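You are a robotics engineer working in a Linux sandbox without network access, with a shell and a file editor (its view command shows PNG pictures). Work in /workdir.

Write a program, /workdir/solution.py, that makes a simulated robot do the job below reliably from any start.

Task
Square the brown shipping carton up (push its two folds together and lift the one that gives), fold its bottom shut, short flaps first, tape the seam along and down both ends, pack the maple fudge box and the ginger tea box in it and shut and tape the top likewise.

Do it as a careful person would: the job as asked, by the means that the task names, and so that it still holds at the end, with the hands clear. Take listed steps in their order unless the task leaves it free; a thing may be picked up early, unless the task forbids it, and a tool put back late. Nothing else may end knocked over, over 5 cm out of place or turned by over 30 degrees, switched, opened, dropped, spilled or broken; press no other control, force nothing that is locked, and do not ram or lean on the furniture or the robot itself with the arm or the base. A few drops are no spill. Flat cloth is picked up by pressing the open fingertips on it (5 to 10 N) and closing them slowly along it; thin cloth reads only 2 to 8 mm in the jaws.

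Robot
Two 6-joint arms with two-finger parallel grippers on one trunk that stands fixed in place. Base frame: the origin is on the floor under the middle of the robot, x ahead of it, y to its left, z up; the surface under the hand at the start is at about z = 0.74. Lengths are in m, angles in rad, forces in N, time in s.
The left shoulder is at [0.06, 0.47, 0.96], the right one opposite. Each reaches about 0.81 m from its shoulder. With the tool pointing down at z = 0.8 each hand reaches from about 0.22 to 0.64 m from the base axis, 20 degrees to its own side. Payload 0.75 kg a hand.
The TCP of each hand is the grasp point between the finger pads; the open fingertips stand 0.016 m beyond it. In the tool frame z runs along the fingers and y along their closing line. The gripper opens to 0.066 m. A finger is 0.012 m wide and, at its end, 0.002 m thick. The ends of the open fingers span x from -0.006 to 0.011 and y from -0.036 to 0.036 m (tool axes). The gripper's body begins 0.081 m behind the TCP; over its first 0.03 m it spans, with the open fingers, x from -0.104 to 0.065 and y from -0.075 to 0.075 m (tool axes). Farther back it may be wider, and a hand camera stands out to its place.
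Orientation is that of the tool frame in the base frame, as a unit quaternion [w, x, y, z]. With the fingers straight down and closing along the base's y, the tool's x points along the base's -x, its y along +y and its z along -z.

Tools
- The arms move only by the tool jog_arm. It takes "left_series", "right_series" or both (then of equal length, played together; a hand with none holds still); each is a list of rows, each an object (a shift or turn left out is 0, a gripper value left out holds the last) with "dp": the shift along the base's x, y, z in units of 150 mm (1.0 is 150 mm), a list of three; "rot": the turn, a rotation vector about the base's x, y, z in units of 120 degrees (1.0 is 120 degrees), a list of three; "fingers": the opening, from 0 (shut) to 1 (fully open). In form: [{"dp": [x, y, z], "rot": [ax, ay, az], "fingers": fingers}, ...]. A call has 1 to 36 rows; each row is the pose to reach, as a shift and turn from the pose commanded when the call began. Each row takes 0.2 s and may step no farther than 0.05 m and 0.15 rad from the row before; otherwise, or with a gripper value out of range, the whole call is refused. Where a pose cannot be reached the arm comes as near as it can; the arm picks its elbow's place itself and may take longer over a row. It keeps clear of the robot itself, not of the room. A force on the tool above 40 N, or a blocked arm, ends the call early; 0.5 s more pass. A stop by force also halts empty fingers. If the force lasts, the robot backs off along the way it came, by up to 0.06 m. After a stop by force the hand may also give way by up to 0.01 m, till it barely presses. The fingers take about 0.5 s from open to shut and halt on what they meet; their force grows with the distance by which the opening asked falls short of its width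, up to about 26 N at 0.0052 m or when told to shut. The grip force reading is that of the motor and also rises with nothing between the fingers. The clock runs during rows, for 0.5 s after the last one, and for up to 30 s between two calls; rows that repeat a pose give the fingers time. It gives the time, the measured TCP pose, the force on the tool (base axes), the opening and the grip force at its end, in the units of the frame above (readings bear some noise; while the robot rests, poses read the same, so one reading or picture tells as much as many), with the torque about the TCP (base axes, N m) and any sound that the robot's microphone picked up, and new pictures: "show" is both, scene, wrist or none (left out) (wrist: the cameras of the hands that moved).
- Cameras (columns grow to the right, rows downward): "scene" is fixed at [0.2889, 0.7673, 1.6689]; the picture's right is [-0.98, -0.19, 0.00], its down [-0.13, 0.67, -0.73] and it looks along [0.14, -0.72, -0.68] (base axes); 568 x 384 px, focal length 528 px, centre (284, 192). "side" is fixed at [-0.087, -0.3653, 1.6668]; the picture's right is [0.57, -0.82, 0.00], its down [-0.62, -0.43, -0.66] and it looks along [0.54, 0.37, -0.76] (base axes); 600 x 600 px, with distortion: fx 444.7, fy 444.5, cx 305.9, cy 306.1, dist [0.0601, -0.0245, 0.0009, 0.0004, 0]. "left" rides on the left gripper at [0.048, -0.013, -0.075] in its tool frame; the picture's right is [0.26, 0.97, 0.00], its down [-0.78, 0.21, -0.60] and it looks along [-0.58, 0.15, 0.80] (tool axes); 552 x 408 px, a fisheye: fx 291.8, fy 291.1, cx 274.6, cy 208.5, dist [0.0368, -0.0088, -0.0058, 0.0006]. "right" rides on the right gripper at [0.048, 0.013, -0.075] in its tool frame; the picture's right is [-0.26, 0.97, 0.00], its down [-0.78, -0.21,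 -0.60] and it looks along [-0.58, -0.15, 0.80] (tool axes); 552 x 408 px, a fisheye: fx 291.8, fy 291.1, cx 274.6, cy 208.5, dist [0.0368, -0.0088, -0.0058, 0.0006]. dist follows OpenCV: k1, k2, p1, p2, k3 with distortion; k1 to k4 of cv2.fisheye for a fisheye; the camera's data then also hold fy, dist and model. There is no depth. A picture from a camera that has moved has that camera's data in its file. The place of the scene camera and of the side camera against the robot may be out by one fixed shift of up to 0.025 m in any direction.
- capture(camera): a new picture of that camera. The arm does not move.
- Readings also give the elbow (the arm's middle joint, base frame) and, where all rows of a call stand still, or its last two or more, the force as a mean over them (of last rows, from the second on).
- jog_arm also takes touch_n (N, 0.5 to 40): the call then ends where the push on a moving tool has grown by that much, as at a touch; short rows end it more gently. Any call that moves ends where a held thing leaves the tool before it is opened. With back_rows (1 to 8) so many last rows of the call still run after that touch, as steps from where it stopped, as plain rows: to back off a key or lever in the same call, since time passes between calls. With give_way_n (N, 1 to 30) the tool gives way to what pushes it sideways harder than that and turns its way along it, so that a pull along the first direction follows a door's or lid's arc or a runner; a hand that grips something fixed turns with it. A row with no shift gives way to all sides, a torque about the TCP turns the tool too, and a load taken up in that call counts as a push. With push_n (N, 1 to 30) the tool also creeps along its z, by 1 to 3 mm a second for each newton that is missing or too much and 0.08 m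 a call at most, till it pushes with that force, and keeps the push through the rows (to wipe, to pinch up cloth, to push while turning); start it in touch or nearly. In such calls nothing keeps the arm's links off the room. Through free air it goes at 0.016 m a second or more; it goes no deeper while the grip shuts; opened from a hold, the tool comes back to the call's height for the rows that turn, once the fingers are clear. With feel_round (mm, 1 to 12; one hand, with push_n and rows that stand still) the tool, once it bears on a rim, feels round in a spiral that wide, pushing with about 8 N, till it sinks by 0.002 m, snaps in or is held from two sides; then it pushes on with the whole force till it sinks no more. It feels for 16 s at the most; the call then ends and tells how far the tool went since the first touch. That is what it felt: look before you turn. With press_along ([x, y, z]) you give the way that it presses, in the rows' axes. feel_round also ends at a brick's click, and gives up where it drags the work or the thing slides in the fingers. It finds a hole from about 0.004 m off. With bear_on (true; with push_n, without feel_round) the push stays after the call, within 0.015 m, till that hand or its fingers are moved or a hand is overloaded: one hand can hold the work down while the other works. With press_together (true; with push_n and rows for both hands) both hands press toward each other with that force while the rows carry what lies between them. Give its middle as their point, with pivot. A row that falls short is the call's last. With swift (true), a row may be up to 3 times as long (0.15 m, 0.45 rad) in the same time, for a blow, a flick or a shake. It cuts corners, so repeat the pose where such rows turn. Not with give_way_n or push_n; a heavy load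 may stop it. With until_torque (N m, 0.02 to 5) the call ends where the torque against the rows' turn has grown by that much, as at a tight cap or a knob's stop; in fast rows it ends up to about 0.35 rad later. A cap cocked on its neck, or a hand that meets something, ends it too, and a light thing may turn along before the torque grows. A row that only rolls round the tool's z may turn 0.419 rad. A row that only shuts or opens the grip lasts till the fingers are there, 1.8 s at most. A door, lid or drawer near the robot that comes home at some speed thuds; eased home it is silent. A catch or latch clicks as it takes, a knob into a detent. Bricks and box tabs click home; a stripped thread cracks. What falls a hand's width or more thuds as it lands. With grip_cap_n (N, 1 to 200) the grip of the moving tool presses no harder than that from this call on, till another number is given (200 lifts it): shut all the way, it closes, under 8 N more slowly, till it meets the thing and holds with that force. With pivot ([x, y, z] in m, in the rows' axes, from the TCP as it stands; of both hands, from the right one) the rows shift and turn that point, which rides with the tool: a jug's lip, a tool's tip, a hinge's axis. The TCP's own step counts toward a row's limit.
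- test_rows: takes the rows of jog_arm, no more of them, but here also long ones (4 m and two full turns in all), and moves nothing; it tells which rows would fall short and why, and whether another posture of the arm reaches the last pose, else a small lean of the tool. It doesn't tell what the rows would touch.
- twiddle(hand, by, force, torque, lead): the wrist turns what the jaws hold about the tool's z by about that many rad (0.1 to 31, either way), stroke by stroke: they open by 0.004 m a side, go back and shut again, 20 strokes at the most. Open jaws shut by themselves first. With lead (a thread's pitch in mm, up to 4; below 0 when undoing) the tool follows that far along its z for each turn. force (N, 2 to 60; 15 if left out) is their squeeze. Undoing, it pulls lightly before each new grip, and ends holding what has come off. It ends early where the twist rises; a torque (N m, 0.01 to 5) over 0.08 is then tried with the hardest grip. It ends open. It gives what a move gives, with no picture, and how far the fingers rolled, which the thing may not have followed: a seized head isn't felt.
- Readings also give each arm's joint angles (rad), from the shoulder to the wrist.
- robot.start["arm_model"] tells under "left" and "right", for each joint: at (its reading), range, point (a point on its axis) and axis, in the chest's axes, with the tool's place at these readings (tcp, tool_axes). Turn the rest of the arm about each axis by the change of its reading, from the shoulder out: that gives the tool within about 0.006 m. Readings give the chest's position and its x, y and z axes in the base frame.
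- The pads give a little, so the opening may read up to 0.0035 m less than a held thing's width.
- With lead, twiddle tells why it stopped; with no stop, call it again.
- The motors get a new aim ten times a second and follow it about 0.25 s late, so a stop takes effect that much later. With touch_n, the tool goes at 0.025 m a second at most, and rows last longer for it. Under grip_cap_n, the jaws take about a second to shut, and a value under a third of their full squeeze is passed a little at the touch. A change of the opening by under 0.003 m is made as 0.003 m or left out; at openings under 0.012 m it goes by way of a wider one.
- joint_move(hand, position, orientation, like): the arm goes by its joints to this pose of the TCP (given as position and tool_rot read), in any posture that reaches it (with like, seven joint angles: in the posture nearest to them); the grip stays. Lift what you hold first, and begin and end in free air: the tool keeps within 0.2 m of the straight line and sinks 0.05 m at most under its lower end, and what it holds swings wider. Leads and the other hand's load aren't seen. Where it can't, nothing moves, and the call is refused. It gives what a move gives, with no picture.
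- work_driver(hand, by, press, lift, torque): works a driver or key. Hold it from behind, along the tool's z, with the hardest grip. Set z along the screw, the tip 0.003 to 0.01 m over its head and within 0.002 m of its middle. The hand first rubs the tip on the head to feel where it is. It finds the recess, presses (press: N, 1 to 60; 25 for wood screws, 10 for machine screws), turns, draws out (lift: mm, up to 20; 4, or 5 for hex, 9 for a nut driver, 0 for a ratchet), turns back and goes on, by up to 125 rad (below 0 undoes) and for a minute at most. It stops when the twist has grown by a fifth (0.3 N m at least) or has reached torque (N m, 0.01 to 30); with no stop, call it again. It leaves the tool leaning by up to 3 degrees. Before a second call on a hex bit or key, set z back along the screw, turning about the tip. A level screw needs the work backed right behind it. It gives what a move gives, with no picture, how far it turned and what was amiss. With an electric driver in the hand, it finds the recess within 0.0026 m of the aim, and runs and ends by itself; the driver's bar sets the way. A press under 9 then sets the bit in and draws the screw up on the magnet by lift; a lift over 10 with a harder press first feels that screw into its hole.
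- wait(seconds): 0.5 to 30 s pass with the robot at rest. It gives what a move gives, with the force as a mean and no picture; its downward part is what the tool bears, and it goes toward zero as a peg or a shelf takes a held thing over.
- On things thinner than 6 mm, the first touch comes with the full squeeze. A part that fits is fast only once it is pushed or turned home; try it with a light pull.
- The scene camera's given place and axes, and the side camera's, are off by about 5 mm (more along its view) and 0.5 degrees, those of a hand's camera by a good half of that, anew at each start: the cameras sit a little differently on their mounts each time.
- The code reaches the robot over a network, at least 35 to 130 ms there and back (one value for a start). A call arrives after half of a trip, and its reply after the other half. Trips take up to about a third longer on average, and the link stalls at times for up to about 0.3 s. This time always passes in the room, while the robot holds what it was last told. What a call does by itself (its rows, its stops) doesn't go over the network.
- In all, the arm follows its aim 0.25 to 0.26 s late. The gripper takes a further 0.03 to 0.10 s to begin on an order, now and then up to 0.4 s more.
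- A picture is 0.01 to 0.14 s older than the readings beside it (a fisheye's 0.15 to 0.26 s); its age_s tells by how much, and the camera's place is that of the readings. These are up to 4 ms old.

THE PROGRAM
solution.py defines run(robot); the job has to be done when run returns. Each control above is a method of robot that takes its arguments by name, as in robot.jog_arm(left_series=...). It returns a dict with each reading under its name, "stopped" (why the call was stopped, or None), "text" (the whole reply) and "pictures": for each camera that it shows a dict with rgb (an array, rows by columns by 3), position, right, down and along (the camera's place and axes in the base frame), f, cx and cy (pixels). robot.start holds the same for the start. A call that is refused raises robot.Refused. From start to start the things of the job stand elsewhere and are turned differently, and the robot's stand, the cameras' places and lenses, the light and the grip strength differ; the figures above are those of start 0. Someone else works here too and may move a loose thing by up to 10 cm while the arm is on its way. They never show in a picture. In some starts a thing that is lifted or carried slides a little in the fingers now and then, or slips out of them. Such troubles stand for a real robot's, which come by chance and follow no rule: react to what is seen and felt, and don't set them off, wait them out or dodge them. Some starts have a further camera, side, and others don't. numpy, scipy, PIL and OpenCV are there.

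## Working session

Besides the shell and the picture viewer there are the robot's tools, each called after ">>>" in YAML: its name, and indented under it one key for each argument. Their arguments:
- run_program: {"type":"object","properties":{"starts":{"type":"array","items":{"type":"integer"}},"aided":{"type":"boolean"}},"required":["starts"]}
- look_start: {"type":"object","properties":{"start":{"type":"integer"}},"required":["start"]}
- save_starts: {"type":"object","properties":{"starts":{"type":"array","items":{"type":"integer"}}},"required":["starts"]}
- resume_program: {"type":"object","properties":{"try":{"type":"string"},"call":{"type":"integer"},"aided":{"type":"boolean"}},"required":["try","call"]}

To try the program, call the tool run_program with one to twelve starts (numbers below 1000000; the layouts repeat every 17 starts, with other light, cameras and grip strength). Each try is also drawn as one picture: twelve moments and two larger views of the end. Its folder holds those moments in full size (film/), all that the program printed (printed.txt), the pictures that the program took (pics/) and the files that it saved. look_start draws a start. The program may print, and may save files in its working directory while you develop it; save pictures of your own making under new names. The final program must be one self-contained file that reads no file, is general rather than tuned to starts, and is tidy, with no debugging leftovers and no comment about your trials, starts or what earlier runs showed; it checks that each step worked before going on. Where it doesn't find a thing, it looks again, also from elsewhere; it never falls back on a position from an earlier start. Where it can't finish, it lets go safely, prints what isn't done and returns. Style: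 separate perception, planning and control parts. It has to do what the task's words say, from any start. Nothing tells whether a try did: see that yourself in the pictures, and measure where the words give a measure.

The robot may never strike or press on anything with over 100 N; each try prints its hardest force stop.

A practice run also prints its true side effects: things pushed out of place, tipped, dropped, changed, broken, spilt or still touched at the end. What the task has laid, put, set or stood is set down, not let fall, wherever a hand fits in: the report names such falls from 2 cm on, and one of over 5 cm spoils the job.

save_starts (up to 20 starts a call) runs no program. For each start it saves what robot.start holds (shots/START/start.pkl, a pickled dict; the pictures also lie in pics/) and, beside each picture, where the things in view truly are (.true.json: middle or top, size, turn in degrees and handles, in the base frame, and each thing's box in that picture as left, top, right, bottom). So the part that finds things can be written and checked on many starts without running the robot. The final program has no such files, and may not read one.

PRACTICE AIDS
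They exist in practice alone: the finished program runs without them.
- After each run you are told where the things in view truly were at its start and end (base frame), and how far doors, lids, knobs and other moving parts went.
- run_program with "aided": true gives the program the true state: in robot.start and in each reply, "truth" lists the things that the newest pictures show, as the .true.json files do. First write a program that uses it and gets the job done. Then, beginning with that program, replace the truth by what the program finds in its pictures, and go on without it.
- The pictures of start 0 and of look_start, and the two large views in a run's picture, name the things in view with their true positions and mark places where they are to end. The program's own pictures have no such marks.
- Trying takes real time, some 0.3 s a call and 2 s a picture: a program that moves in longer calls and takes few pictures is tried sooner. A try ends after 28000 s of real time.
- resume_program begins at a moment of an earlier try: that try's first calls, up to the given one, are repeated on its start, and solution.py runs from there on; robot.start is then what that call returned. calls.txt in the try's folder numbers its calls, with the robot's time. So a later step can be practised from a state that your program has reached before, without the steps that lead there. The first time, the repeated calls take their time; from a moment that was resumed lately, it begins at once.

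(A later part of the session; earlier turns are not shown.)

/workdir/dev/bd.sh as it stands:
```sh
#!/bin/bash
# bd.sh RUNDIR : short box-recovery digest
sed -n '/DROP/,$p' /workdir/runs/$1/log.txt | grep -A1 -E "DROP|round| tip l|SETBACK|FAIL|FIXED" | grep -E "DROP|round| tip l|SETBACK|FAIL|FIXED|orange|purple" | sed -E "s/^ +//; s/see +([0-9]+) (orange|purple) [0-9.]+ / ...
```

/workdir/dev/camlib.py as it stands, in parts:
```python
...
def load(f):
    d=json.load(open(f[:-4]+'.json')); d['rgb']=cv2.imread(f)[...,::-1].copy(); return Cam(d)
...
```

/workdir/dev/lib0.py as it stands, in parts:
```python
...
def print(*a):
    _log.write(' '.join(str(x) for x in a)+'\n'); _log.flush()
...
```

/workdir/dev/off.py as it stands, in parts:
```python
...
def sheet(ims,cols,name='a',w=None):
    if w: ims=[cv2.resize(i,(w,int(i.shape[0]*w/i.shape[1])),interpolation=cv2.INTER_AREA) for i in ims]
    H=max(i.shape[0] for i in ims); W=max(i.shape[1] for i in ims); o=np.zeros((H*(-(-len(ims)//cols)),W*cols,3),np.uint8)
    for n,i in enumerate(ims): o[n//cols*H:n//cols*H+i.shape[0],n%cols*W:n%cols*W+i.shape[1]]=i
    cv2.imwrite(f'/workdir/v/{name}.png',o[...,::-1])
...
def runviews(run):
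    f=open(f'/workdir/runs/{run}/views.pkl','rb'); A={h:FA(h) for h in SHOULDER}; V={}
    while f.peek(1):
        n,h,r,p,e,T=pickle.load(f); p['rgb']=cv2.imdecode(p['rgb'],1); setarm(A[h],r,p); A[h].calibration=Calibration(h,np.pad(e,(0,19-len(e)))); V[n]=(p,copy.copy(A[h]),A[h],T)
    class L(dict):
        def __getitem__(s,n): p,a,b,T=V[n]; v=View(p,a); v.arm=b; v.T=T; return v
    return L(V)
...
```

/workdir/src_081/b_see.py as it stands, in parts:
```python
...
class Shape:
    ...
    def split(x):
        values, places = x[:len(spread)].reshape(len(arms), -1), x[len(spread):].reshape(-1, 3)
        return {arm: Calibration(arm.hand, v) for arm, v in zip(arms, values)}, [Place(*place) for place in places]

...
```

>>> run_program:
  starts: [66,62,57,65,60,63]
  aided: true

```text
start 66: the program ran to its end; ended at 870 s after 508 calls; force stops 0; side effects: parcel tray was pushed out of place; picture: runs/082_start66/film.png
truly, at the start (base frame, m): brown shipping carton middle [0.356, -0.097, 0.742], turned -87.0 degrees; maple fudge box middle [0.416, 0.182, 0.78], turned 87.0 degrees; brown shipping carton inside top [0.311, -0.099, 0.818], turned -87.0 degrees; ginger tea box middle [0.533, 0.176, 0.779], turned 87.0 degrees; treat tray middle [0.478, 0.179, 0.745], turned 87.0 degrees; brown shipping carton back wall middle [0.363, -0.246, 0.751], turned to 178.0 degrees (shut 90.0, open 0.0); brown shipping carton back top flap middle [0.452, -0.242, 0.751], turned to 0.0 degrees (shut 90.0, open 0.0); brown shipping carton right wall middle [0.364, -0.282, 0.744], turned to 2.0 degrees (shut 90.0, open 0.0); brown shipping carton back bottom flap middle [0.274, -0.251, 0.751], turned to 0.0 degrees (shut 90.0, open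 0.0); brown shipping carton right top flap middle [0.449, -0.277, 0.744], turned to -0.0 degrees (shut 90.0, open 0.0); brown shipping carton right bottom flap middle [0.28, -0.285, 0.744], turned to -0.0 degrees (shut 90.0, open 0.0); brown shipping carton left wall middle [0.354, -0.061, 0.748], turned to 2.0 degrees (shut 90.0, open 0.0); brown shipping carton front top flap middle [0.444, -0.092, 0.742], turned to 0.0 degrees (shut 90.0, open 0.0); brown shipping carton front bottom flap middle [0.267, -0.101, 0.742], turned to 0.0 degrees (shut 90.0, open 0.0); brown shipping carton left top flap middle [0.439, -0.057, 0.748], turned to 0.0 degrees (shut 90.0, open 0.0); brown shipping carton left bottom flap middle [0.269, -0.066, 0.748], turned to 0.0 degrees (shut 90.0, open 0.0)
truly, at the end (base frame, m): brown shipping carton middle [0.321, 0.02, 0.792], turned 91.0 degrees; maple fudge box middle [0.428, 0.021, 0.783], turned 92.0 degrees; brown shipping carton inside top [0.398, 0.02, 0.748], turned 91.0 degrees; ginger tea box middle [0.365, 0.018, 0.782], turned 90.0 degrees; brown shipping carton right top flap middle [0.397, 0.133, 0.877], turned to 0.0 degrees (shut 90.0, open 0.0); brown shipping carton front top flap middle [0.321, 0.02, 0.881], turned to -0.2 degrees (shut 90.0, open 0.0); brown shipping carton back top flap middle [0.476, 0.022, 0.881], turned to -1.4 degrees (shut 90.0, open 0.0); brown shipping carton left top flap middle [0.4, -0.091, 0.877], turned to 0.3 degrees (shut 90.0, open 0.0); brown shipping carton right wall middle [0.397, 0.133, 0.792], turned to 89.8 degrees (shut 90.0, open 0.0); brown shipping carton right bottom flap middle [0.397, 0.094, 0.745], turned to 89.8 degrees (shut 90.0, open 0.0); brown shipping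 carton back wall middle [0.475, 0.022, 0.792], turned to 90.2 degrees (shut 90.0, open 0.0); treat tray middle [0.454, 0.341, 0.745], turned 88.0 degrees; brown shipping carton left wall middle [0.4, -0.091, 0.792], turned to 89.8 degrees (shut 90.0, open 0.0); brown shipping carton front bottom flap middle [0.359, 0.02, 0.742], turned to 90.1 degrees (shut 90.0, open 0.0); brown shipping carton back bottom flap middle [0.437, 0.021, 0.742], turned to 90.1 degrees (shut 90.0, open 0.0)
truly, parts that move: brown shipping carton back wall turns from 90 (shut) to 0 (open) degrees: 178 at the start, 45 to 178 on the way, 90.2 at the end; brown shipping carton back top flap turns from 90 (shut) to 0 (open) degrees: 0 at the start, -3.5 to 2.8 on the way, -1.4 at the end; brown shipping carton right wall turns from 90 (shut) to 0 (open) degrees: 2 at the start, 2 to 135 on the way, 89.8 at the end; brown shipping carton back bottom flap turns from 90 (shut) to 0 (open) degrees: 0 at the start, -4.8 to 90.3 on the way, 90.1 at the end; brown shipping carton right top flap turns from 90 (shut) to 0 (open) degrees: -0 at the start, -0 to -0 on the way, 0 at the end; brown shipping carton right bottom flap turns from 90 (shut) to 0 (open) degrees: -0 at the start, -0 to 95.8 on the way, 89.8 at the end; brown shipping carton left wall turns from 90 (shut) to 0 (open) degrees: 2 at the start, 2 to 135 on the way, 89.8 at the end; brown shipping carton front top flap turns from 90 (shut) to 0 (open) degrees: 0 at the start, -0.2 to 5.8 on the way, -0.2 at the end

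start 62: the program ran to its end; ended at 938 s after 557 calls; force stops 0; side effects: parcel tray was pushed out of place; picture: runs/082_start62/film.png
truly, at the start (base frame, m): brown shipping carton middle [0.427, -0.159, 0.742], turned -79.0 degrees; maple fudge box middle [0.488, 0.198, 0.78], turned 36.0 degrees; brown shipping carton inside top [0.383, -0.168, 0.818], turned -79.0 degrees; ginger tea box middle [0.558, 0.104, 0.779], turned 36.0 degrees; brown shipping carton front bottom flap middle [0.339, -0.176, 0.742], turned to 0.0 degrees (shut 90.0, open 0.0); brown shipping carton left bottom flap middle [0.337, -0.141, 0.748], turned to 0.0 degrees (shut 90.0, open 0.0); brown shipping carton back bottom flap middle [0.367, -0.323, 0.751], turned to 0.0 degrees (shut 90.0, open 0.0); brown shipping carton left wall middle [0.42, -0.125, 0.748], turned to 2.0 degrees (shut 90.0, open 0.0); brown shipping carton back wall middle [0.455, -0.307, 0.751], turned to 178.0 degrees (shut 90.0, open 0.0); brown shipping carton right bottom flap middle [0.378, -0.357, 0.744], turned to -0.0 degrees (shut 90.0, open 0.0); brown shipping carton right wall middle [0.461, -0.341, 0.744], turned to 2.0 degrees (shut 90.0, open 0.0); treat tray middle [0.525, 0.148, 0.745], turned 36.0 degrees; brown shipping carton left top flap middle [0.503, -0.109, 0.748], turned to 0.0 degrees (shut 90.0, open 0.0); brown shipping carton front top flap middle [0.514, -0.143, 0.742], turned to 0.0 degrees (shut 90.0, open 0.0); brown shipping carton back top flap middle [0.542, -0.29, 0.751], turned to 0.0 degrees (shut 90.0, open 0.0); brown shipping carton right top flap middle [0.545, -0.325, 0.744], turned to -0.0 degrees (shut 90.0, open 0.0)
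truly, at the end (base frame, m): brown shipping carton middle [0.325, 0.013, 0.792], turned 90.0 degrees; maple fudge box middle [0.439, 0.02, 0.783], turned -89.0 degrees; ginger tea box middle [0.368, 0.013, 0.782], turned -92.0 degrees; brown shipping carton right top flap middle [0.402, 0.127, 0.877], turned to 0.0 degrees (shut 90.0, open 0.0); brown shipping carton front top flap middle [0.326, 0.013, 0.881], turned to 0.9 degrees (shut 90.0, open 0.0); brown shipping carton back top flap middle [0.48, 0.018, 0.881], turned to -1.3 degrees (shut 90.0, open 0.0); brown shipping carton right wall middle [0.402, 0.127, 0.792], turned to 88.1 degrees (shut 90.0, open 0.0); brown shipping carton left top flap middle [0.402, -0.096, 0.877], turned to -0.0 degrees (shut 90.0, open 0.0); brown shipping carton right bottom flap middle [0.403, 0.089, 0.746], turned to 89.8 degrees (shut 90.0, open 0.0); brown shipping carton back wall middle [0.479, 0.018, 0.792], turned to 91.9 degrees (shut 90.0, open 0.0); brown shipping carton left wall middle [0.402, -0.096, 0.792], turned to 88.1 degrees (shut 90.0, open 0.0); brown shipping carton front bottom flap middle [0.364, 0.013, 0.742], turned to 90.1 degrees (shut 90.0, open 0.0); treat tray middle [0.464, 0.39, 0.745], turned 36.0 degrees; brown shipping carton back bottom flap middle [0.441, 0.018, 0.742], turned to 90.1 degrees (shut 90.0, open 0.0)
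truly, parts that move: brown shipping carton front bottom flap turns from 90 (shut) to 0 (open) degrees: 0 at the start, 0 to 90.3 on the way, 90.1 at the end; brown shipping carton left bottom flap turns from 90 (shut) to 0 (open) degrees: 0 at the start, -0.1 to 101.7 on the way, 89.8 at the end; brown shipping carton back bottom flap turns from 90 (shut) to 0 (open) degrees: 0 at the start, -5.2 to 90.3 on the way, 90.1 at the end; brown shipping carton left wall turns from 90 (shut) to 0 (open) degrees: 2 at the start, 2 to 135 on the way, 88.1 at the end; brown shipping carton back wall turns from 90 (shut) to 0 (open) degrees: 178 at the start, 45 to 178 on the way, 91.9 at the end; brown shipping carton right bottom flap turns from 90 (shut) to 0 (open) degrees: -0 at the start, -0 to 103.6 on the way, 89.8 at the end; brown shipping carton right wall turns from 90 (shut) to 0 (open) degrees: 2 at the start, 2 to 135 on the way, 88.1 at the end; brown shipping carton left top flap turns from 90 (shut) to 0 (open) degrees: 0 at the start, 0 to 0 on the way, -0 at the end

start 57: the program ran to its end; ended at 1223 s after 712 calls; force stops 0; side effects: parcel tray was pushed out of place; picture: runs/082_start57/film.png
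truly, at the start (base frame, m): brown shipping carton middle [0.309, -0.077, 0.742], turned -67.0 degrees; maple fudge box middle [0.327, 0.27, 0.78], turned 8.0 degrees; brown shipping carton inside top [0.268, -0.094, 0.818], turned -67.0 degrees; ginger tea box middle [0.343, 0.154, 0.779], turned 8.0 degrees; treat tray middle [0.335, 0.209, 0.745], turned 8.0 degrees; brown shipping carton left top flap middle [0.373, -0.011, 0.748], turned to 0.0 degrees (shut 90.0, open 0.0); brown shipping carton left wall middle [0.295, -0.045, 0.748], turned to 2.0 degrees (shut 90.0, open 0.0); brown shipping carton left bottom flap middle [0.217, -0.078, 0.748], turned to 0.0 degrees (shut 90.0, open 0.0); brown shipping carton front bottom flap middle [0.227, -0.112, 0.742], turned to 0.0 degrees (shut 90.0, open 0.0); brown shipping carton front top flap middle [0.39, -0.042, 0.742], turned to 0.0 degrees (shut 90.0, open 0.0); brown shipping carton back wall middle [0.368, -0.215, 0.751], turned to 178.0 degrees (shut 90.0, open 0.0); brown shipping carton back bottom flap middle [0.286, -0.25, 0.751], turned to 0.0 degrees (shut 90.0, open 0.0); brown shipping carton back top flap middle [0.449, -0.18, 0.751], turned to 0.0 degrees (shut 90.0, open 0.0); brown shipping carton right wall middle [0.381, -0.247, 0.744], turned to 2.0 degrees (shut 90.0, open 0.0); brown shipping carton right bottom flap middle [0.303, -0.28, 0.744], turned to -0.0 degrees (shut 90.0, open 0.0); brown shipping carton right top flap middle [0.459, -0.214, 0.744], turned to -0.0 degrees (shut 90.0, open 0.0)
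truly, at the end (base frame, m): brown shipping carton middle [0.323, -0.079, 0.792], turned 92.0 degrees; maple fudge box middle [0.43, -0.061, 0.783], turned -85.0 degrees; brown shipping carton inside top [0.399, -0.076, 0.748], turned 92.0 degrees; ginger tea box middle [0.509, 0.221, 0.766], turned 18.0 degrees; brown shipping carton right top flap middle [0.395, 0.039, 0.877], turned to -0.0 degrees (shut 90.0, open 0.0); brown shipping carton left top flap middle [0.403, -0.185, 0.877], turned to 0.3 degrees (shut 90.0, open 0.0); brown shipping carton right wall middle [0.396, 0.039, 0.792], turned to 87.5 degrees (shut 90.0, open 0.0); brown shipping carton back top flap middle [0.477, -0.067, 0.881], turned to -0.9 degrees (shut 90.0, open 0.0); brown shipping carton front top flap middle [0.323, -0.079, 0.881], turned to -0.0 degrees (shut 90.0, open 0.0); treat tray middle [0.465, 0.443, 0.745], turned 8.0 degrees; brown shipping carton left wall middle [0.403, -0.185, 0.792], turned to 87.5 degrees (shut 90.0, open 0.0); red tape gun middle [0.342, -0.451, 0.769], turned -2.0 degrees; brown shipping carton right bottom flap middle [0.398, 0.0, 0.745], turned to 89.8 degrees (shut 90.0, open 0.0); brown shipping carton back wall middle [0.476, -0.068, 0.792], turned to 92.5 degrees (shut 90.0, open 0.0)
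truly, parts that move: brown shipping carton left top flap turns from 90 (shut) to 0 (open) degrees: 0 at the start, 0 to 0.4 on the way, 0.3 at the end; brown shipping carton left wall turns from 90 (shut) to 0 (open) degrees: 2 at the start, 2 to 135 on the way, 87.5 at the end; brown shipping carton left bottom flap turns from 90 (shut) to 0 (open) degrees: 0 at the start, 0 to 101.6 on the way, 89.8 at the end; brown shipping carton front bottom flap turns from 90 (shut) to 0 (open) degrees: 0 at the start, 0 to 90.3 on the way, 90.1 at the end; brown shipping carton front top flap turns from 90 (shut) to 0 (open) degrees: 0 at the start, -0.4 to 2.7 on the way, -0 at the end; brown shipping carton back wall turns from 90 (shut) to 0 (open) degrees: 178 at the start, 45 to 178 on the way, 92.5 at the end; brown shipping carton back bottom flap turns from 90 (shut) to 0 (open) degrees: 0 at the start, -6.1 to 90.3 on the way, 90.1 at the end; brown shipping carton back top flap turns from 90 (shut) to 0 (open) degrees: 0 at the start, -0.9 to 2.5 on the way, -0.9 at the end

start 65: the program ran to its end; ended at 1088 s after 633 calls; force stops 1, the hardest at 40 N; side effects: parcel fudge on the floor; parcel tray was pushed out of place; picture: runs/082_start65/film.png
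truly, at the start (base frame, m): brown shipping carton middle [0.47, -0.025, 0.742], turned -90.0 degrees; maple fudge box middle [0.441, 0.257, 0.78], turned 108.0 degrees; brown shipping carton inside top [0.425, -0.025, 0.818], turned -90.0 degrees; ginger tea box middle [0.552, 0.293, 0.779], turned 108.0 degrees; brown shipping carton front bottom flap middle [0.381, -0.025, 0.742], turned to 0.0 degrees (shut 90.0, open 0.0); brown shipping carton left bottom flap middle [0.385, 0.01, 0.748], turned to 0.0 degrees (shut 90.0, open 0.0); brown shipping carton back bottom flap middle [0.381, -0.175, 0.751], turned to 0.0 degrees (shut 90.0, open 0.0); treat tray middle [0.5, 0.276, 0.745], turned 108.0 degrees; brown shipping carton left wall middle [0.47, 0.01, 0.748], turned to 2.0 degrees (shut 90.0, open 0.0); brown shipping carton right bottom flap middle [0.385, -0.21, 0.744], turned to -0.0 degrees (shut 90.0, open 0.0); brown shipping carton back wall middle [0.47, -0.175, 0.751], turned to 178.0 degrees (shut 90.0, open 0.0); brown shipping carton right wall middle [0.47, -0.21, 0.744], turned to 2.0 degrees (shut 90.0, open 0.0); brown shipping carton left top flap middle [0.555, 0.01, 0.748], turned to 0.0 degrees (shut 90.0, open 0.0); brown shipping carton front top flap middle [0.559, -0.025, 0.742], turned to 0.0 degrees (shut 90.0, open 0.0); brown shipping carton back top flap middle [0.559, -0.175, 0.751], turned to 0.0 degrees (shut 90.0, open 0.0); brown shipping carton right top flap middle [0.555, -0.21, 0.744], turned to -0.0 degrees (shut 90.0, open 0.0)
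truly, at the end (base frame, m): brown shipping carton middle [0.314, 0.021, 0.792], turned 90.0 degrees; maple fudge box middle [-0.031, 0.336, 0.024], turned 81.0 degrees; brown shipping carton inside top [0.39, 0.022, 0.748], turned 90.0 degrees; ginger tea box middle [0.506, 0.483, 0.779], turned 108.0 degrees; treat tray middle [0.452, 0.466, 0.745], turned 108.0 degrees; brown shipping carton left top flap middle [0.391, -0.087, 0.877], turned to 0.0 degrees (shut 90.0, open 0.0); brown shipping carton front top flap middle [0.313, 0.021, 0.881], turned to -0.1 degrees (shut 90.0, open 0.0); brown shipping carton left wall middle [0.391, -0.087, 0.792], turned to 87.9 degrees (shut 90.0, open 0.0)
truly, parts that move: brown shipping carton front bottom flap turns from 90 (shut) to 0 (open) degrees: 0 at the start, 0 to 90.3 on the way, 90.1 at the end; brown shipping carton left bottom flap turns from 90 (shut) to 0 (open) degrees: 0 at the start, 0 to 99.1 on the way, 89.9 at the end; brown shipping carton back bottom flap turns from 90 (shut) to 0 (open) degrees: 0 at the start, -5.8 to 90.3 on the way, 90.2 at the end; brown shipping carton left wall turns from 90 (shut) to 0 (open) degrees: 2 at the start, 2 to 135 on the way, 87.9 at the end; brown shipping carton right bottom flap turns from 90 (shut) to 0 (open) degrees: -0 at the start, -0 to 97.3 on the way, 89.9 at the end; brown shipping carton back wall turns from 90 (shut) to 0 (open) degrees: 178 at the start, 45 to 178 on the way, 92.1 at the end; brown shipping carton right wall turns from 90 (shut) to 0 (open) degrees: 2 at the start, 2 to 135 on the way, 87.9 at the end; brown shipping carton left top flap turns from 90 (shut) to 0 (open) degrees: 0 at the start, 0 to 0 on the way, 0 at the end

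start 60: the program ran to its end; ended at 1110 s after 651 calls; force stops 0; side effects: parcel tray was pushed out of place; picture: runs/082_start60/film.png
truly, at the start (base frame, m): brown shipping carton middle [0.344, -0.11, 0.742], turned -79.0 degrees; maple fudge box middle [0.436, 0.23, 0.78], turned -80.0 degrees; brown shipping carton inside top [0.301, -0.119, 0.818], turned -79.0 degrees; ginger tea box middle [0.32, 0.21, 0.779], turned -80.0 degrees; brown shipping carton left wall middle [0.337, -0.076, 0.748], turned to 2.0 degrees (shut 90.0, open 0.0); brown shipping carton left bottom flap middle [0.254, -0.092, 0.748], turned to 0.0 degrees (shut 90.0, open 0.0); brown shipping carton front bottom flap middle [0.257, -0.128, 0.742], turned to 0.0 degrees (shut 90.0, open 0.0); brown shipping carton back wall middle [0.374, -0.257, 0.751], turned to 178.0 degrees (shut 90.0, open 0.0); brown shipping carton left top flap middle [0.421, -0.059, 0.748], turned to 0.0 degrees (shut 90.0, open 0.0); brown shipping carton front top flap middle [0.431, -0.093, 0.742], turned to 0.0 degrees (shut 90.0, open 0.0); brown shipping carton back bottom flap middle [0.287, -0.275, 0.751], turned to 0.0 degrees (shut 90.0, open 0.0); treat tray middle [0.375, 0.219, 0.745], turned -80.0 degrees; brown shipping carton back top flap middle [0.461, -0.24, 0.751], turned to 0.0 degrees (shut 90.0, open 0.0); red tape gun middle [0.409, -0.439, 0.769], turned -7.0 degrees; carton leaflet middle [0.71, -0.048, 0.873], turned -88.0 degrees
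truly, at the end (base frame, m): brown shipping carton middle [0.324, 0.016, 0.792], turned 90.0 degrees; maple fudge box middle [0.435, 0.02, 0.783], turned -89.0 degrees; brown shipping carton inside top [0.401, 0.016, 0.748], turned 90.0 degrees; ginger tea box middle [0.374, 0.02, 0.782], turned -89.0 degrees; brown shipping carton right top flap middle [0.401, 0.131, 0.877], turned to -0.0 degrees (shut 90.0, open 0.0); brown shipping carton front top flap middle [0.324, 0.016, 0.881], turned to -0.5 degrees (shut 90.0, open 0.0); brown shipping carton back top flap middle [0.479, 0.023, 0.881], turned to -1.0 degrees (shut 90.0, open 0.0); brown shipping carton right wall middle [0.401, 0.131, 0.792], turned to 87.5 degrees (shut 90.0, open 0.0); brown shipping carton left top flap middle [0.402, -0.092, 0.877], turned to 0.3 degrees (shut 90.0, open 0.0); brown shipping carton right bottom flap middle [0.402, 0.093, 0.746], turned to 89.8 degrees (shut 90.0, open 0.0); brown shipping carton back wall middle [0.478, 0.023, 0.792], turned to 92.5 degrees (shut 90.0, open 0.0); brown shipping carton left wall middle [0.402, -0.092, 0.792], turned to 87.5 degrees (shut 90.0, open 0.0); red tape gun middle [0.402, -0.438, 0.769], turned -7.0 degrees; brown shipping carton front bottom flap middle [0.363, 0.016, 0.742], turned to 90.1 degrees (shut 90.0, open 0.0); brown shipping carton back bottom flap middle [0.44, 0.023, 0.742], turned to 90.1 degrees (shut 90.0, open 0.0); treat tray middle [0.459, 0.429, 0.745], turned -81.0 degrees
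truly, parts that move: brown shipping carton left wall turns from 90 (shut) to 0 (open) degrees: 2 at the start, 2 to 134.2 on the way, 87.5 at the end; brown shipping carton left bottom flap turns from 90 (shut) to 0 (open) degrees: 0 at the start, 0 to 99.1 on the way, 89.8 at the end; brown shipping carton front bottom flap turns from 90 (shut) to 0 (open) degrees: 0 at the start, -0.4 to 90.3 on the way, 90.1 at the end; brown shipping carton back wall turns from 90 (shut) to 0 (open) degrees: 178 at the start, 45.8 to 178 on the way, 92.5 at the end; brown shipping carton left top flap turns from 90 (shut) to 0 (open) degrees: 0 at the start, 0 to 0.3 on the way, 0.3 at the end; brown shipping carton front top flap turns from 90 (shut) to 0 (open) degrees: 0 at the start, -0.6 to 3.5 on the way, -0.5 at the end; brown shipping carton back bottom flap turns from 90 (shut) to 0 (open) degrees: 0 at the start, -6.8 to 90.3 on the way, 90.1 at the end; brown shipping carton back top flap turns from 90 (shut) to 0 (open) degrees: 0 at the start, -1 to 3.4 on the way, -1 at the end

start 63: the program ran to its end; ended at 881 s after 514 calls; force stops 0; side effects: parcel tray was pushed out of place; picture: runs/082_start63/film.png
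truly, at the start (base frame, m): brown shipping carton middle [0.316, -0.072, 0.742], turned -73.0 degrees; maple fudge box middle [0.459, 0.309, 0.78], turned 21.0 degrees; brown shipping carton inside top [0.273, -0.086, 0.818], turned -73.0 degrees; ginger tea box middle [0.501, 0.199, 0.779], turned 21.0 degrees; brown shipping carton left wall middle [0.305, -0.039, 0.748], turned to 2.0 degrees (shut 90.0, open 0.0); brown shipping carton left top flap middle [0.386, -0.014, 0.748], turned to 0.0 degrees (shut 90.0, open 0.0); brown shipping carton front top flap middle [0.401, -0.046, 0.742], turned to 0.0 degrees (shut 90.0, open 0.0); brown shipping carton left bottom flap middle [0.224, -0.064, 0.748], turned to 0.0 degrees (shut 90.0, open 0.0); brown shipping carton front bottom flap middle [0.231, -0.099, 0.742], turned to 0.0 degrees (shut 90.0, open 0.0); treat tray middle [0.481, 0.251, 0.745], turned 21.0 degrees; brown shipping carton back wall middle [0.361, -0.215, 0.751], turned to 178.0 degrees (shut 90.0, open 0.0); brown shipping carton back top flap middle [0.445, -0.189, 0.751], turned to 0.0 degrees (shut 90.0, open 0.0); brown shipping carton back bottom flap middle [0.276, -0.242, 0.751], turned to 0.0 degrees (shut 90.0, open 0.0); carton leaflet middle [0.692, -0.205, 0.873], turned -88.0 degrees; red tape gun middle [0.401, -0.429, 0.769], turned 20.0 degrees
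truly, at the end (base frame, m): brown shipping carton middle [0.321, 0.016, 0.792], turned 90.0 degrees; maple fudge box middle [0.433, 0.018, 0.783], turned -88.0 degrees; brown shipping carton inside top [0.398, 0.016, 0.748], turned 90.0 degrees; ginger tea box middle [0.368, 0.025, 0.782], turned -90.0 degrees; brown shipping carton right top flap middle [0.398, 0.13, 0.877], turned to 0.0 degrees (shut 90.0, open 0.0); brown shipping carton front top flap middle [0.32, 0.016, 0.881], turned to -1.0 degrees (shut 90.0, open 0.0); brown shipping carton back top flap middle [0.476, 0.02, 0.881], turned to -1.4 degrees (shut 90.0, open 0.0); brown shipping carton right wall middle [0.399, 0.13, 0.792], turned to 88.1 degrees (shut 90.0, open 0.0); brown shipping carton left top flap middle [0.397, -0.094, 0.877], turned to 0.3 degrees (shut 90.0, open 0.0); brown shipping carton right bottom flap middle [0.399, 0.092, 0.746], turned to 89.8 degrees (shut 90.0, open 0.0); brown shipping carton back wall middle [0.475, 0.02, 0.792], turned to 91.9 degrees (shut 90.0, open 0.0); brown shipping carton left wall middle [0.397, -0.094, 0.792], turned to 88.1 degrees (shut 90.0, open 0.0); red tape gun middle [0.389, -0.434, 0.769], turned 19.0 degrees; brown shipping carton front bottom flap middle [0.359, 0.016, 0.742], turned to 90.2 degrees (shut 90.0, open 0.0); brown shipping carton back bottom flap middle [0.436, 0.02, 0.742], turned to 90.2 degrees (shut 90.0, open 0.0)
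truly, parts that move: brown shipping carton left wall turns from 90 (shut) to 0 (open) degrees: 2 at the start, 2 to 135 on the way, 88.1 at the end; brown shipping carton left top flap turns from 90 (shut) to 0 (open) degrees: 0 at the start, 0 to 0.3 on the way, 0.3 at the end; brown shipping carton front top flap turns from 90 (shut) to 0 (open) degrees: 0 at the start, -1 to 5.8 on the way, -1 at the end; brown shipping carton left bottom flap turns from 90 (shut) to 0 (open) degrees: 0 at the start, 0 to 101.3 on the way, 89.8 at the end; brown shipping carton front bottom flap turns from 90 (shut) to 0 (open) degrees: 0 at the start, 0 to 90.3 on the way, 90.2 at the end; brown shipping carton back wall turns from 90 (shut) to 0 (open) degrees: 178 at the start, 45 to 178 on the way, 91.9 at the end; brown shipping carton back top flap turns from 90 (shut) to 0 (open) degrees: 0 at the start, -2.7 to 6.3 on the way, -1.4 at the end; brown shipping carton back bottom flap turns from 90 (shut) to 0 (open) degrees: 0 at the start, -5.8 to 90.3 on the way, 90.2 at the end
```

```bash
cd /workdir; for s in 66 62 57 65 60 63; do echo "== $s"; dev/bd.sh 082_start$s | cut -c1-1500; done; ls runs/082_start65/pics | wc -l
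```

```text
== 66

DROP fudge (378,264) 83;SETBACK 349 Setback while trying to pack the fudge: a pose is out of reach;(66,34,39,44);#372 (383,270) 84.3 ((374,272,785), 85, 4);(63,45,49,43);#401 (433,19) -89.4 ((426,23,783), 92, 0);(66,44,34,36);#417 (518,334) 87.1 ((509,339,779), 88, 0);(64,47,50,43);#429 (432,18) -89.6 ((426,23,783), 92, 0);
DROP tea (449,306) 106;SETBACK 439 Setback while trying to pack the tea: dropped;(64,36,37,38);#463 (472,314) 106.4 ((464,319,779), 107, 0);(63,45,49,43);#475 (432,19) -89.5 ((426,23,783), 92, 0);(42,37,38,29);#504 (371,13) -90.0 ((365,18,782), 90, 0);
== 62

DROP fudge (383,401) 34;SETBACK 368 Setback while trying to pack the fudge: dropped;(49,80,39,36);#392 (371,414) 38.8 over, ((371,408,773), 39, 90);400 tip l(1,1,-3)g46.1  ;(71,42,34,42);#415 (347,449) 37.3 ((346,442,787), 38, 180);(68,47,51,45);#445 (438,26) -90.0 ((436,21,783), -90, 180);(71,52,38,53);#461 (495,352) 35.7 ((496,345,779), 36, 0);(68,49,51,47);#473 (438,26) -90.2 ((436,21,783), -90, 180);
DROP tea (530,311) 20;SETBACK 485 Setback while trying to pack the tea: dropped;(63,36,35,47);#512 (507,279) 15.8 ((509,269,785), 16, 8);(64,34,50,47);#524 (438,26) -90.0 ((436,21,783), -90, 180);(42,33,46,31);#553 (384,19) -90.8 lean, ((368,13,782), -92, 0);
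== 57

DROP fudge (411,507) 18;SETBACK 355 Setback while trying to pack the fudge: dropped;(67,38,40,38);#379 (403,535) 15.0 ((406,530,784), 15, 3);(69,51,45,41);#408 (433,31) -87.1 ((433,27,783), -87, 0);(73,29,32,41);#424 (471,392) 8.1 ((475,388,779), 8, 0);(69,50,46,43);#436 (433,31) -87.0 ((433,27,783), -87, 0);
DROP tea (473,329) 18;SETBACK 447 Setback while trying to pack the tea: dropped;(59,77,36,44);#474 (504,244) 18.6 over, ((508,239,766), 19, 90);483 tip l(-1,0,1)g45.4  ;(39,72,29,43);#500 (505,243) 18.9 over, ((509,237,766), 19, 90);SETBACK 500 Setback while trying to pack the tea: the tea lies on its side;(47,73,31,44);#520 (505,243) 18.8 over, ((509,237,766), 19, 90);527 tip l(0,0,0)g45.1  ;(48,73,31,44);#542 (506,235) 18.3 over, ((509,229,766), 19, 90);SETBACK 542 Setback while trying to pack the tea: the tea lies on its side;(40,72,27,44);#564 (506,235) 18.5 over, ((509,229,766), 19, 90);586 tip l(0,-1,-1)g45.9  ;(41,73,30,45);#601 (507,228) 18.2 over, ((510,222,766), 18, 90);SETBACK 601 Setback while trying to pack the tea: the tea lies on its side;(49,71,32,46);#624 (507,228) 18.3 over, ((510,222,766), 18, 90);631 tip l(0,-1,-2)g45.1  ;(49,73,30,48);#646 (508,220) 17.4 over, ((511,214,766), 18, 90);SETBACK 646 Setback while trying to pack the tea: the tea lies on its side;(49,74,32,44);#666 (508,220) 17.3 over, ((511,214,766), 18, 90);690 tip l(0,-2,3)g45.1  ;(50,72,30,45);#708 (506,227) 17.7 over, ((509,221,766), 18, 90);SETBACK 708 Setback while trying to pack the tea: the tea lies on its side;FAIL;
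== 65

DROP fudge (356,414) 118;SETBACK 358 Setback while trying to pack the fudge: a move ended early (sto;(39,43,38,30);#393 (393,630) 179.8 over, ((-31,336,24), 81, 90);401 tip l(-2,-1,-3)g45.0  ;(44,42,37,42);#416 (380,618) 179.6 ((-31,336,24), 81, 90);(42,42,37,42);#434 (419,630) 179.5 over, ((-31,336,24), 81, 90);(41,42,33,39);#452 (430,630) 179.6 over, ((-31,336,24), 81, 90);(42,42,30,37);#471 (434,630) 179.4 over, ((-31,336,24), 81, 90);SETBACK 478 Setback while trying to pack the fudge: the fudge is not in the;(36,31,34,33);#500 (416,621) 175.9 ((-31,336,24), 81, 90);(41,42,34,40);#518 (422,630) -180.5 over, ((-31,336,24), 81, 90);SETBACK 524 Setback while trying to pack the fudge: the fudge is not in the;(38,37,39,30);#546 (382,575) -180.1 lean, ((-31,336,24), 81, 90);SETBACK 555 Setback while trying to pack the fudge: the fudge is not in the;(39,41,34,36);#577 (382,630) 179.5 over, ((-31,336,24), 81, 90);585 tip l(-3,0,-2)g45.8  ;(43,43,36,42);#600 (419,630) 179.6 over, ((-31,336,24), 81, 90);SETBACK 600 Setback while trying to pack the fudge: the fudge lies on its s;(39,37,36,34);#620 (382,566) 179.6 ((-31,336,24), 81, 90);SETBACK 629 Setback while trying to pack the fudge: the fudge is not in the;FAIL;
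== 60

DROP fudge (535,321) 93;SETBACK 355 Setback while trying to pack the fudge: dropped;(28,30,26,27);#382 (625,477) 99.1 over, ((573,316,772), -81, 90);SETBACK 382 Setback while trying to pack the fudge: the pictures of the fud;(35,61,31,33);#402 (575,316) 97.7 over, ((573,316,772), -81, 90);409 tip l(0,0,0)g45.3  ;SETBACK 409 Setback while trying to pack the fudge: a pose is out of reach;(42,62,28,30);#430 (525,299) 98.1 over, ((523,300,771), -81, 90);439 tip l(1,-3,4)g47.4  ;(35,40,28,30);#454 (481,276) 104.6 over, ((469,274,770), -75, 90);SETBACK 454 Setback while trying to pack the fudge: the fudge lies on its s;(41,43,33,30);#474 (422,263) 106.9 over, ((420,264,770), -73, 91);(41,62,32,30);#493 (398,259) 107.4 over, ((397,260,770), -72, 91);500 tip l(3,0,-1)g45.3  ;(66,39,34,34);#515 (356,244) 123.2 ((355,243,776), -57, 180);(73,45,55,43);#544 (432,22) -88.3 ((431,21,783), -88, 180);(66,37,38,39);#560 (407,421) 99.3 ((405,420,779), -80, 0);(72,46,55,44);#572 (432,21) -88.3 ((431,21,783), -88, 180);
DROP tea (419,378) 105;SETBACK 582 Setback while trying to pack the tea: dropped;(62,40,42,46);#605 (384,369) 98.1 ((381,368,783), -82, 3);(74,47,52,43);#617 (432,22) -88.4 ((431,21,783), -88, 180);(47,46,43,32);#647 (375,19) -88.9 ((374,20,782), -89, 0);
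== 63

DROP fudge (419,535) 2;SETBACK 351 Setback while trying to pack the fudge: dropped;(73,35,34,43);#375 (417,507) -0.2 ((415,504,780), 0, 0);(64,49,52,44);#404 (435,23) -88.3 ((429,20,783), -88, 0);(62,30,28,42);#420 (475,429) 19.8 ((472,427,779), 20, 0);(63,49,52,42);#432 (436,23) -88.4 ((429,20,783), -88, 0);
DROP tea (428,402) 36;SETBACK 443 Setback while trying to pack the tea: dropped;(59,38,34,46);#467 (447,378) 36.7 ((442,375,783), 37, 4);(64,52,50,42);#479 (435,23) -88.2 ((429,20,783), -88, 0);(43,40,43,36);#510 (374,26) -91.1 ((368,25,782), -90, 0);
324
```

```bash
cd /workdir; sed -n '/DROP ginger/,$p' runs/082_start57/log.txt | grep -E "press|tip|leave|approach|purple|!" | cut -c1-150 | head -44; echo; sed -n '/DROP maple/,/DROP ginger/p' runs/082_start60/log.txt | grep -E "press|tip|leave|approach|orange|!" | cut -c1-190 | head -36; python3 -c "
import pickle; d=pickle.load(open('runs/082_start57/joints.pkl','rb')); print(type(d), len(d)); print(str(d)[:300])"
```

```text
  see  465 purple 0.09 (468,304) 8.2 s0.51 ['lean', ('(508,239,766)', 19.0, 90)]
  see  474 purple 0.10 (504,244) 18.6 s0.77 ['over', ('(508,239,766)', 19.0, 90)]
   approach 480 (-1,0) 0.3 (48)
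    481 press l(-2,1,-2)g45.4  
    483 tip l(-1,0,1)g45.4  
    484 leave l(-1,1,1)g45.4  
  see  492 purple 0.09 (504,243) 18.6 s0.82 ['over', ('(509,237,766)', 19.0, 90)]
  see  500 purple 0.10 (505,243) 18.9 s0.72 ['over', ('(509,237,766)', 19.0, 90)]
  see  511 purple 0.09 (491,237) 18.7 s0.50 ['over', ('(509,237,766)', 19.0, 90)]
  see  520 purple 0.10 (505,243) 18.8 s0.73 ['over', ('(509,237,766)', 19.0, 90)]
   approach 524 (-1,0) -0.5 (45)
    525 press l(0,0,-2)g45.1  
    527 tip l(0,0,0)g45.1  
    528 leave l(0,2,-1)g45.1  
  see  533 purple 0.09 (491,229) 18.9 s0.52 ['over', ('(509,229,766)', 19.0, 90)]
  see  542 purple 0.10 (506,235) 18.3 s0.73 ['over', ('(509,229,766)', 19.0, 90)]
  see  556 purple 0.09 (504,235) 18.3 s0.82 ['over', ('(509,229,766)', 19.0, 90)]
  see  564 purple 0.10 (506,235) 18.5 s0.72 ['over', ('(509,229,766)', 19.0, 90)]
   approach 569 (3,-4) -1.3 (28)
    572 leave r(1,1,2)g33.5 C(400,-58,792) az92 w87 b(90,90,90,90) t(0,0,0,-1) 
   approach 583 (-1,0) -0.5 (47)
    584 press l(-1,1,-2)g45.9  
    586 tip l(0,-1,-1)g45.9  
    587 leave l(-2,1,-2)g45.9  
  see  592 purple 0.09 (491,222) 18.5 s0.64 ['over', ('(510,222,766)', 18.0, 90)]
  see  601 purple 0.10 (507,228) 18.2 s0.73 ['over', ('(510,222,766)', 18.0, 90)]
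    ! 604 left hand out of reach, approached as far as the arm can: row 8 (row 8: joint 5 at its end (1 is at the shoulder); short by 0.008 m and 0.0 
  see  615 purple 0.09 (505,228) 18.0 s0.84 ['over', ('(510,222,766)', 18.0, 90)]
  see  624 purple 0.10 (507,228) 18.3 s0.71 ['over', ('(510,222,766)', 18.0, 90)]
   approach 628 (-2,-1) -0.0 (49)
    629 press l(-1,1,-3)g47.8  
    631 tip l(0,-1,-2)g45.1  
    632 leave l(1,1,-1)g45.1  
  see  637 purple 0.09 (508,219) 17.9 s0.53 ['over', ('(511,214,766)', 18.0, 90)]
  see  646 purple 0.10 (508,220) 17.4 s0.73 ['over', ('(511,214,766)', 18.0, 90)]
    ! 649 left hand out of reach, approached as far as the arm can: row 8 (row 8: joint 5 at its end (1 is at the shoulder); short by 0.005 m and 0.0 
  see  657 purple 0.09 (494,215) 17.5 s0.53 ['over', ('(511,214,766)', 18.0, 90)]
  see  666 purple 0.10 (508,220) 17.3 s0.74 ['over', ('(511,214,766)', 18.0, 90)]
   approach 671 (0,-3) 0.1 (24)
    674 leave r(-2,-1,1)g33.5 C(399,-74,792) az92 w87 b(90,90,90,90) t(0,0,0,-1) 
   approach 687 (-2,0) 0.1 (51)
    688 press l(-1,1,-2)g44.8  
    690 tip l(0,-2,3)g45.1  
    691 leave l(1,-1,2)g45.1  

  see  373 orange 0.09 (596,475) 99.0 s0.64 ['lean', ('(573,316,772)', -81.0, 90)]
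  see  382 orange 0.10 (625,477) 99.1 s0.30 ['over', ('(573,316,772)', -81.0, 90)]
    ! 385 left hand out of reach, approached as far as the arm can: row 8 (row 8: joint 5 at its end (1 is at the shoulder); short by 0.004 m and 0.0 rad)
  see  393 orange 0.16 (573,321) 99.5 s0.62 ['over', ('(573,316,772)', -81.0, 90)]
  see  402 orange 0.10 (575,316) 97.7 s0.61 ['over', ('(573,316,772)', -81.0, 90)]
   approach 406 (-1,2) 1.0 (44)
    407 press l(5,2,9)g45.9  
    ! 409 left hand out of reach, approached as far as the arm can: row 12 (row 12: joint 6 at its end (1 is at the shoulder); short by 0.003 m and 0.035 rad)
    409 tip l(0,0,0)g45.3  
  see  421 orange 0.09 (525,297) 98.7 s0.75 ['over', ('(523,300,771)', -81.0, 90)]
  see  430 orange 0.10 (525,299) 98.1 s0.62 ['over', ('(523,300,771)', -81.0, 90)]
   approach 436 (-2,3) 1.4 (52)
    437 press l(1,-3,7)g47.7  
    439 tip l(1,-3,4)g47.4  
    440 leave l(2,-3,1)g47.4  
  see  445 orange 0.09 (488,275) 104.0 s0.73 ['over', ('(487,277,770)', -76.0, 90)]
  see  454 orange 0.10 (481,276) 104.6 s0.40 ['over', ('(469,274,770)', -75.0, 90)]
  see  465 orange 0.09 (438,267) 106.0 s0.74 ['over', ('(437,268,770)', -74.0, 91)]
  see  474 orange 0.10 (422,263) 106.9 s0.43 ['over', ('(420,264,770)', -73.0, 91)]
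   approach 480 (1,-2) 1.1 (21)
  see  484 orange 0.09 (397,258) 107.9 s0.80 ['over', ('(397,260,770)', -72.0, 91)]
  see  493 orange 0.10 (398,259) 107.4 s0.62 ['over', ('(397,260,770)', -72.0, 91)]
    498 press l(4,0,5)g45.9  
    500 tip l(3,0,-1)g45.3  
    501 leave l(1,1,-2)g45.3  
  see  506 orange 0.09 (356,243) 122.5 s0.67 [('(355,243,776)', -57.0, 180)]
  see  515 orange 0.10 (356,244) 123.2 s0.66 [('(355,243,776)', -57.0, 180)]
   approach 520 (-1,3) 0.3 (45)
   approach 522 (0,0) -0.1 (55)
    530 leave l(0,-2,3)g55.8 C(399,20,792) az91 w87 b(90,90,90,90) t(0,0,0,-1) 
  see  535 orange 0.09 (432,21) -88.3 s0.86 [('(431,21,783)', -88.0, 180)]
  see  544 orange 0.10 (432,22) -88.3 s0.73 [('(431,21,783)', -88.0, 180)]
  see  563 orange 0.09 (432,21) -88.4 s0.87 [('(431,21,783)', -88.0, 180)]
  see  572 orange 0.10 (432,21) -88.3 s0.72 [('(431,21,783)', -88.0, 180)]
   approach 576 (-1,-1) -0.1 (76)
   approach 578 (-1,1) -0.3 (58)
<class 'tuple'> 11
(72, 'hover', 'left', array([0.26057929, 0.17810308, 2.20555317, 0.27007151, 0.66192215,
       0.15935579]), array([0.26074064, 0.18026906, 2.20503073, 0.26999082, 0.66936191,
       0.15427667]), array([ 0.18960875,  1.        ,  1.        ,  1.        , -1.        ,
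       -1.        ]), array([0
```

```bash
cd /workdir/dev; cat > k11.py <<'EOF'
from off import *
ims=[]
for a in sys.argv[1:]:
    run,ns=a.split(':'); V=runviews(run); ks=sorted(V.keys())
    for n in map(int,ns.split(',')):
        k=min(k for k in ks if k>=n); im=np.uint8(V[k].rgb); cv2.putText(im,f'{run[-2:]}:{k}',(8,30),0,1,(255,255,0),2); ims.append(im)
sheet(ims,4,w=400)
EOF
python3 k11.py 082_start57:474,479,500,523 082_start60:402,407,430,454
```

```text
(no output)
```

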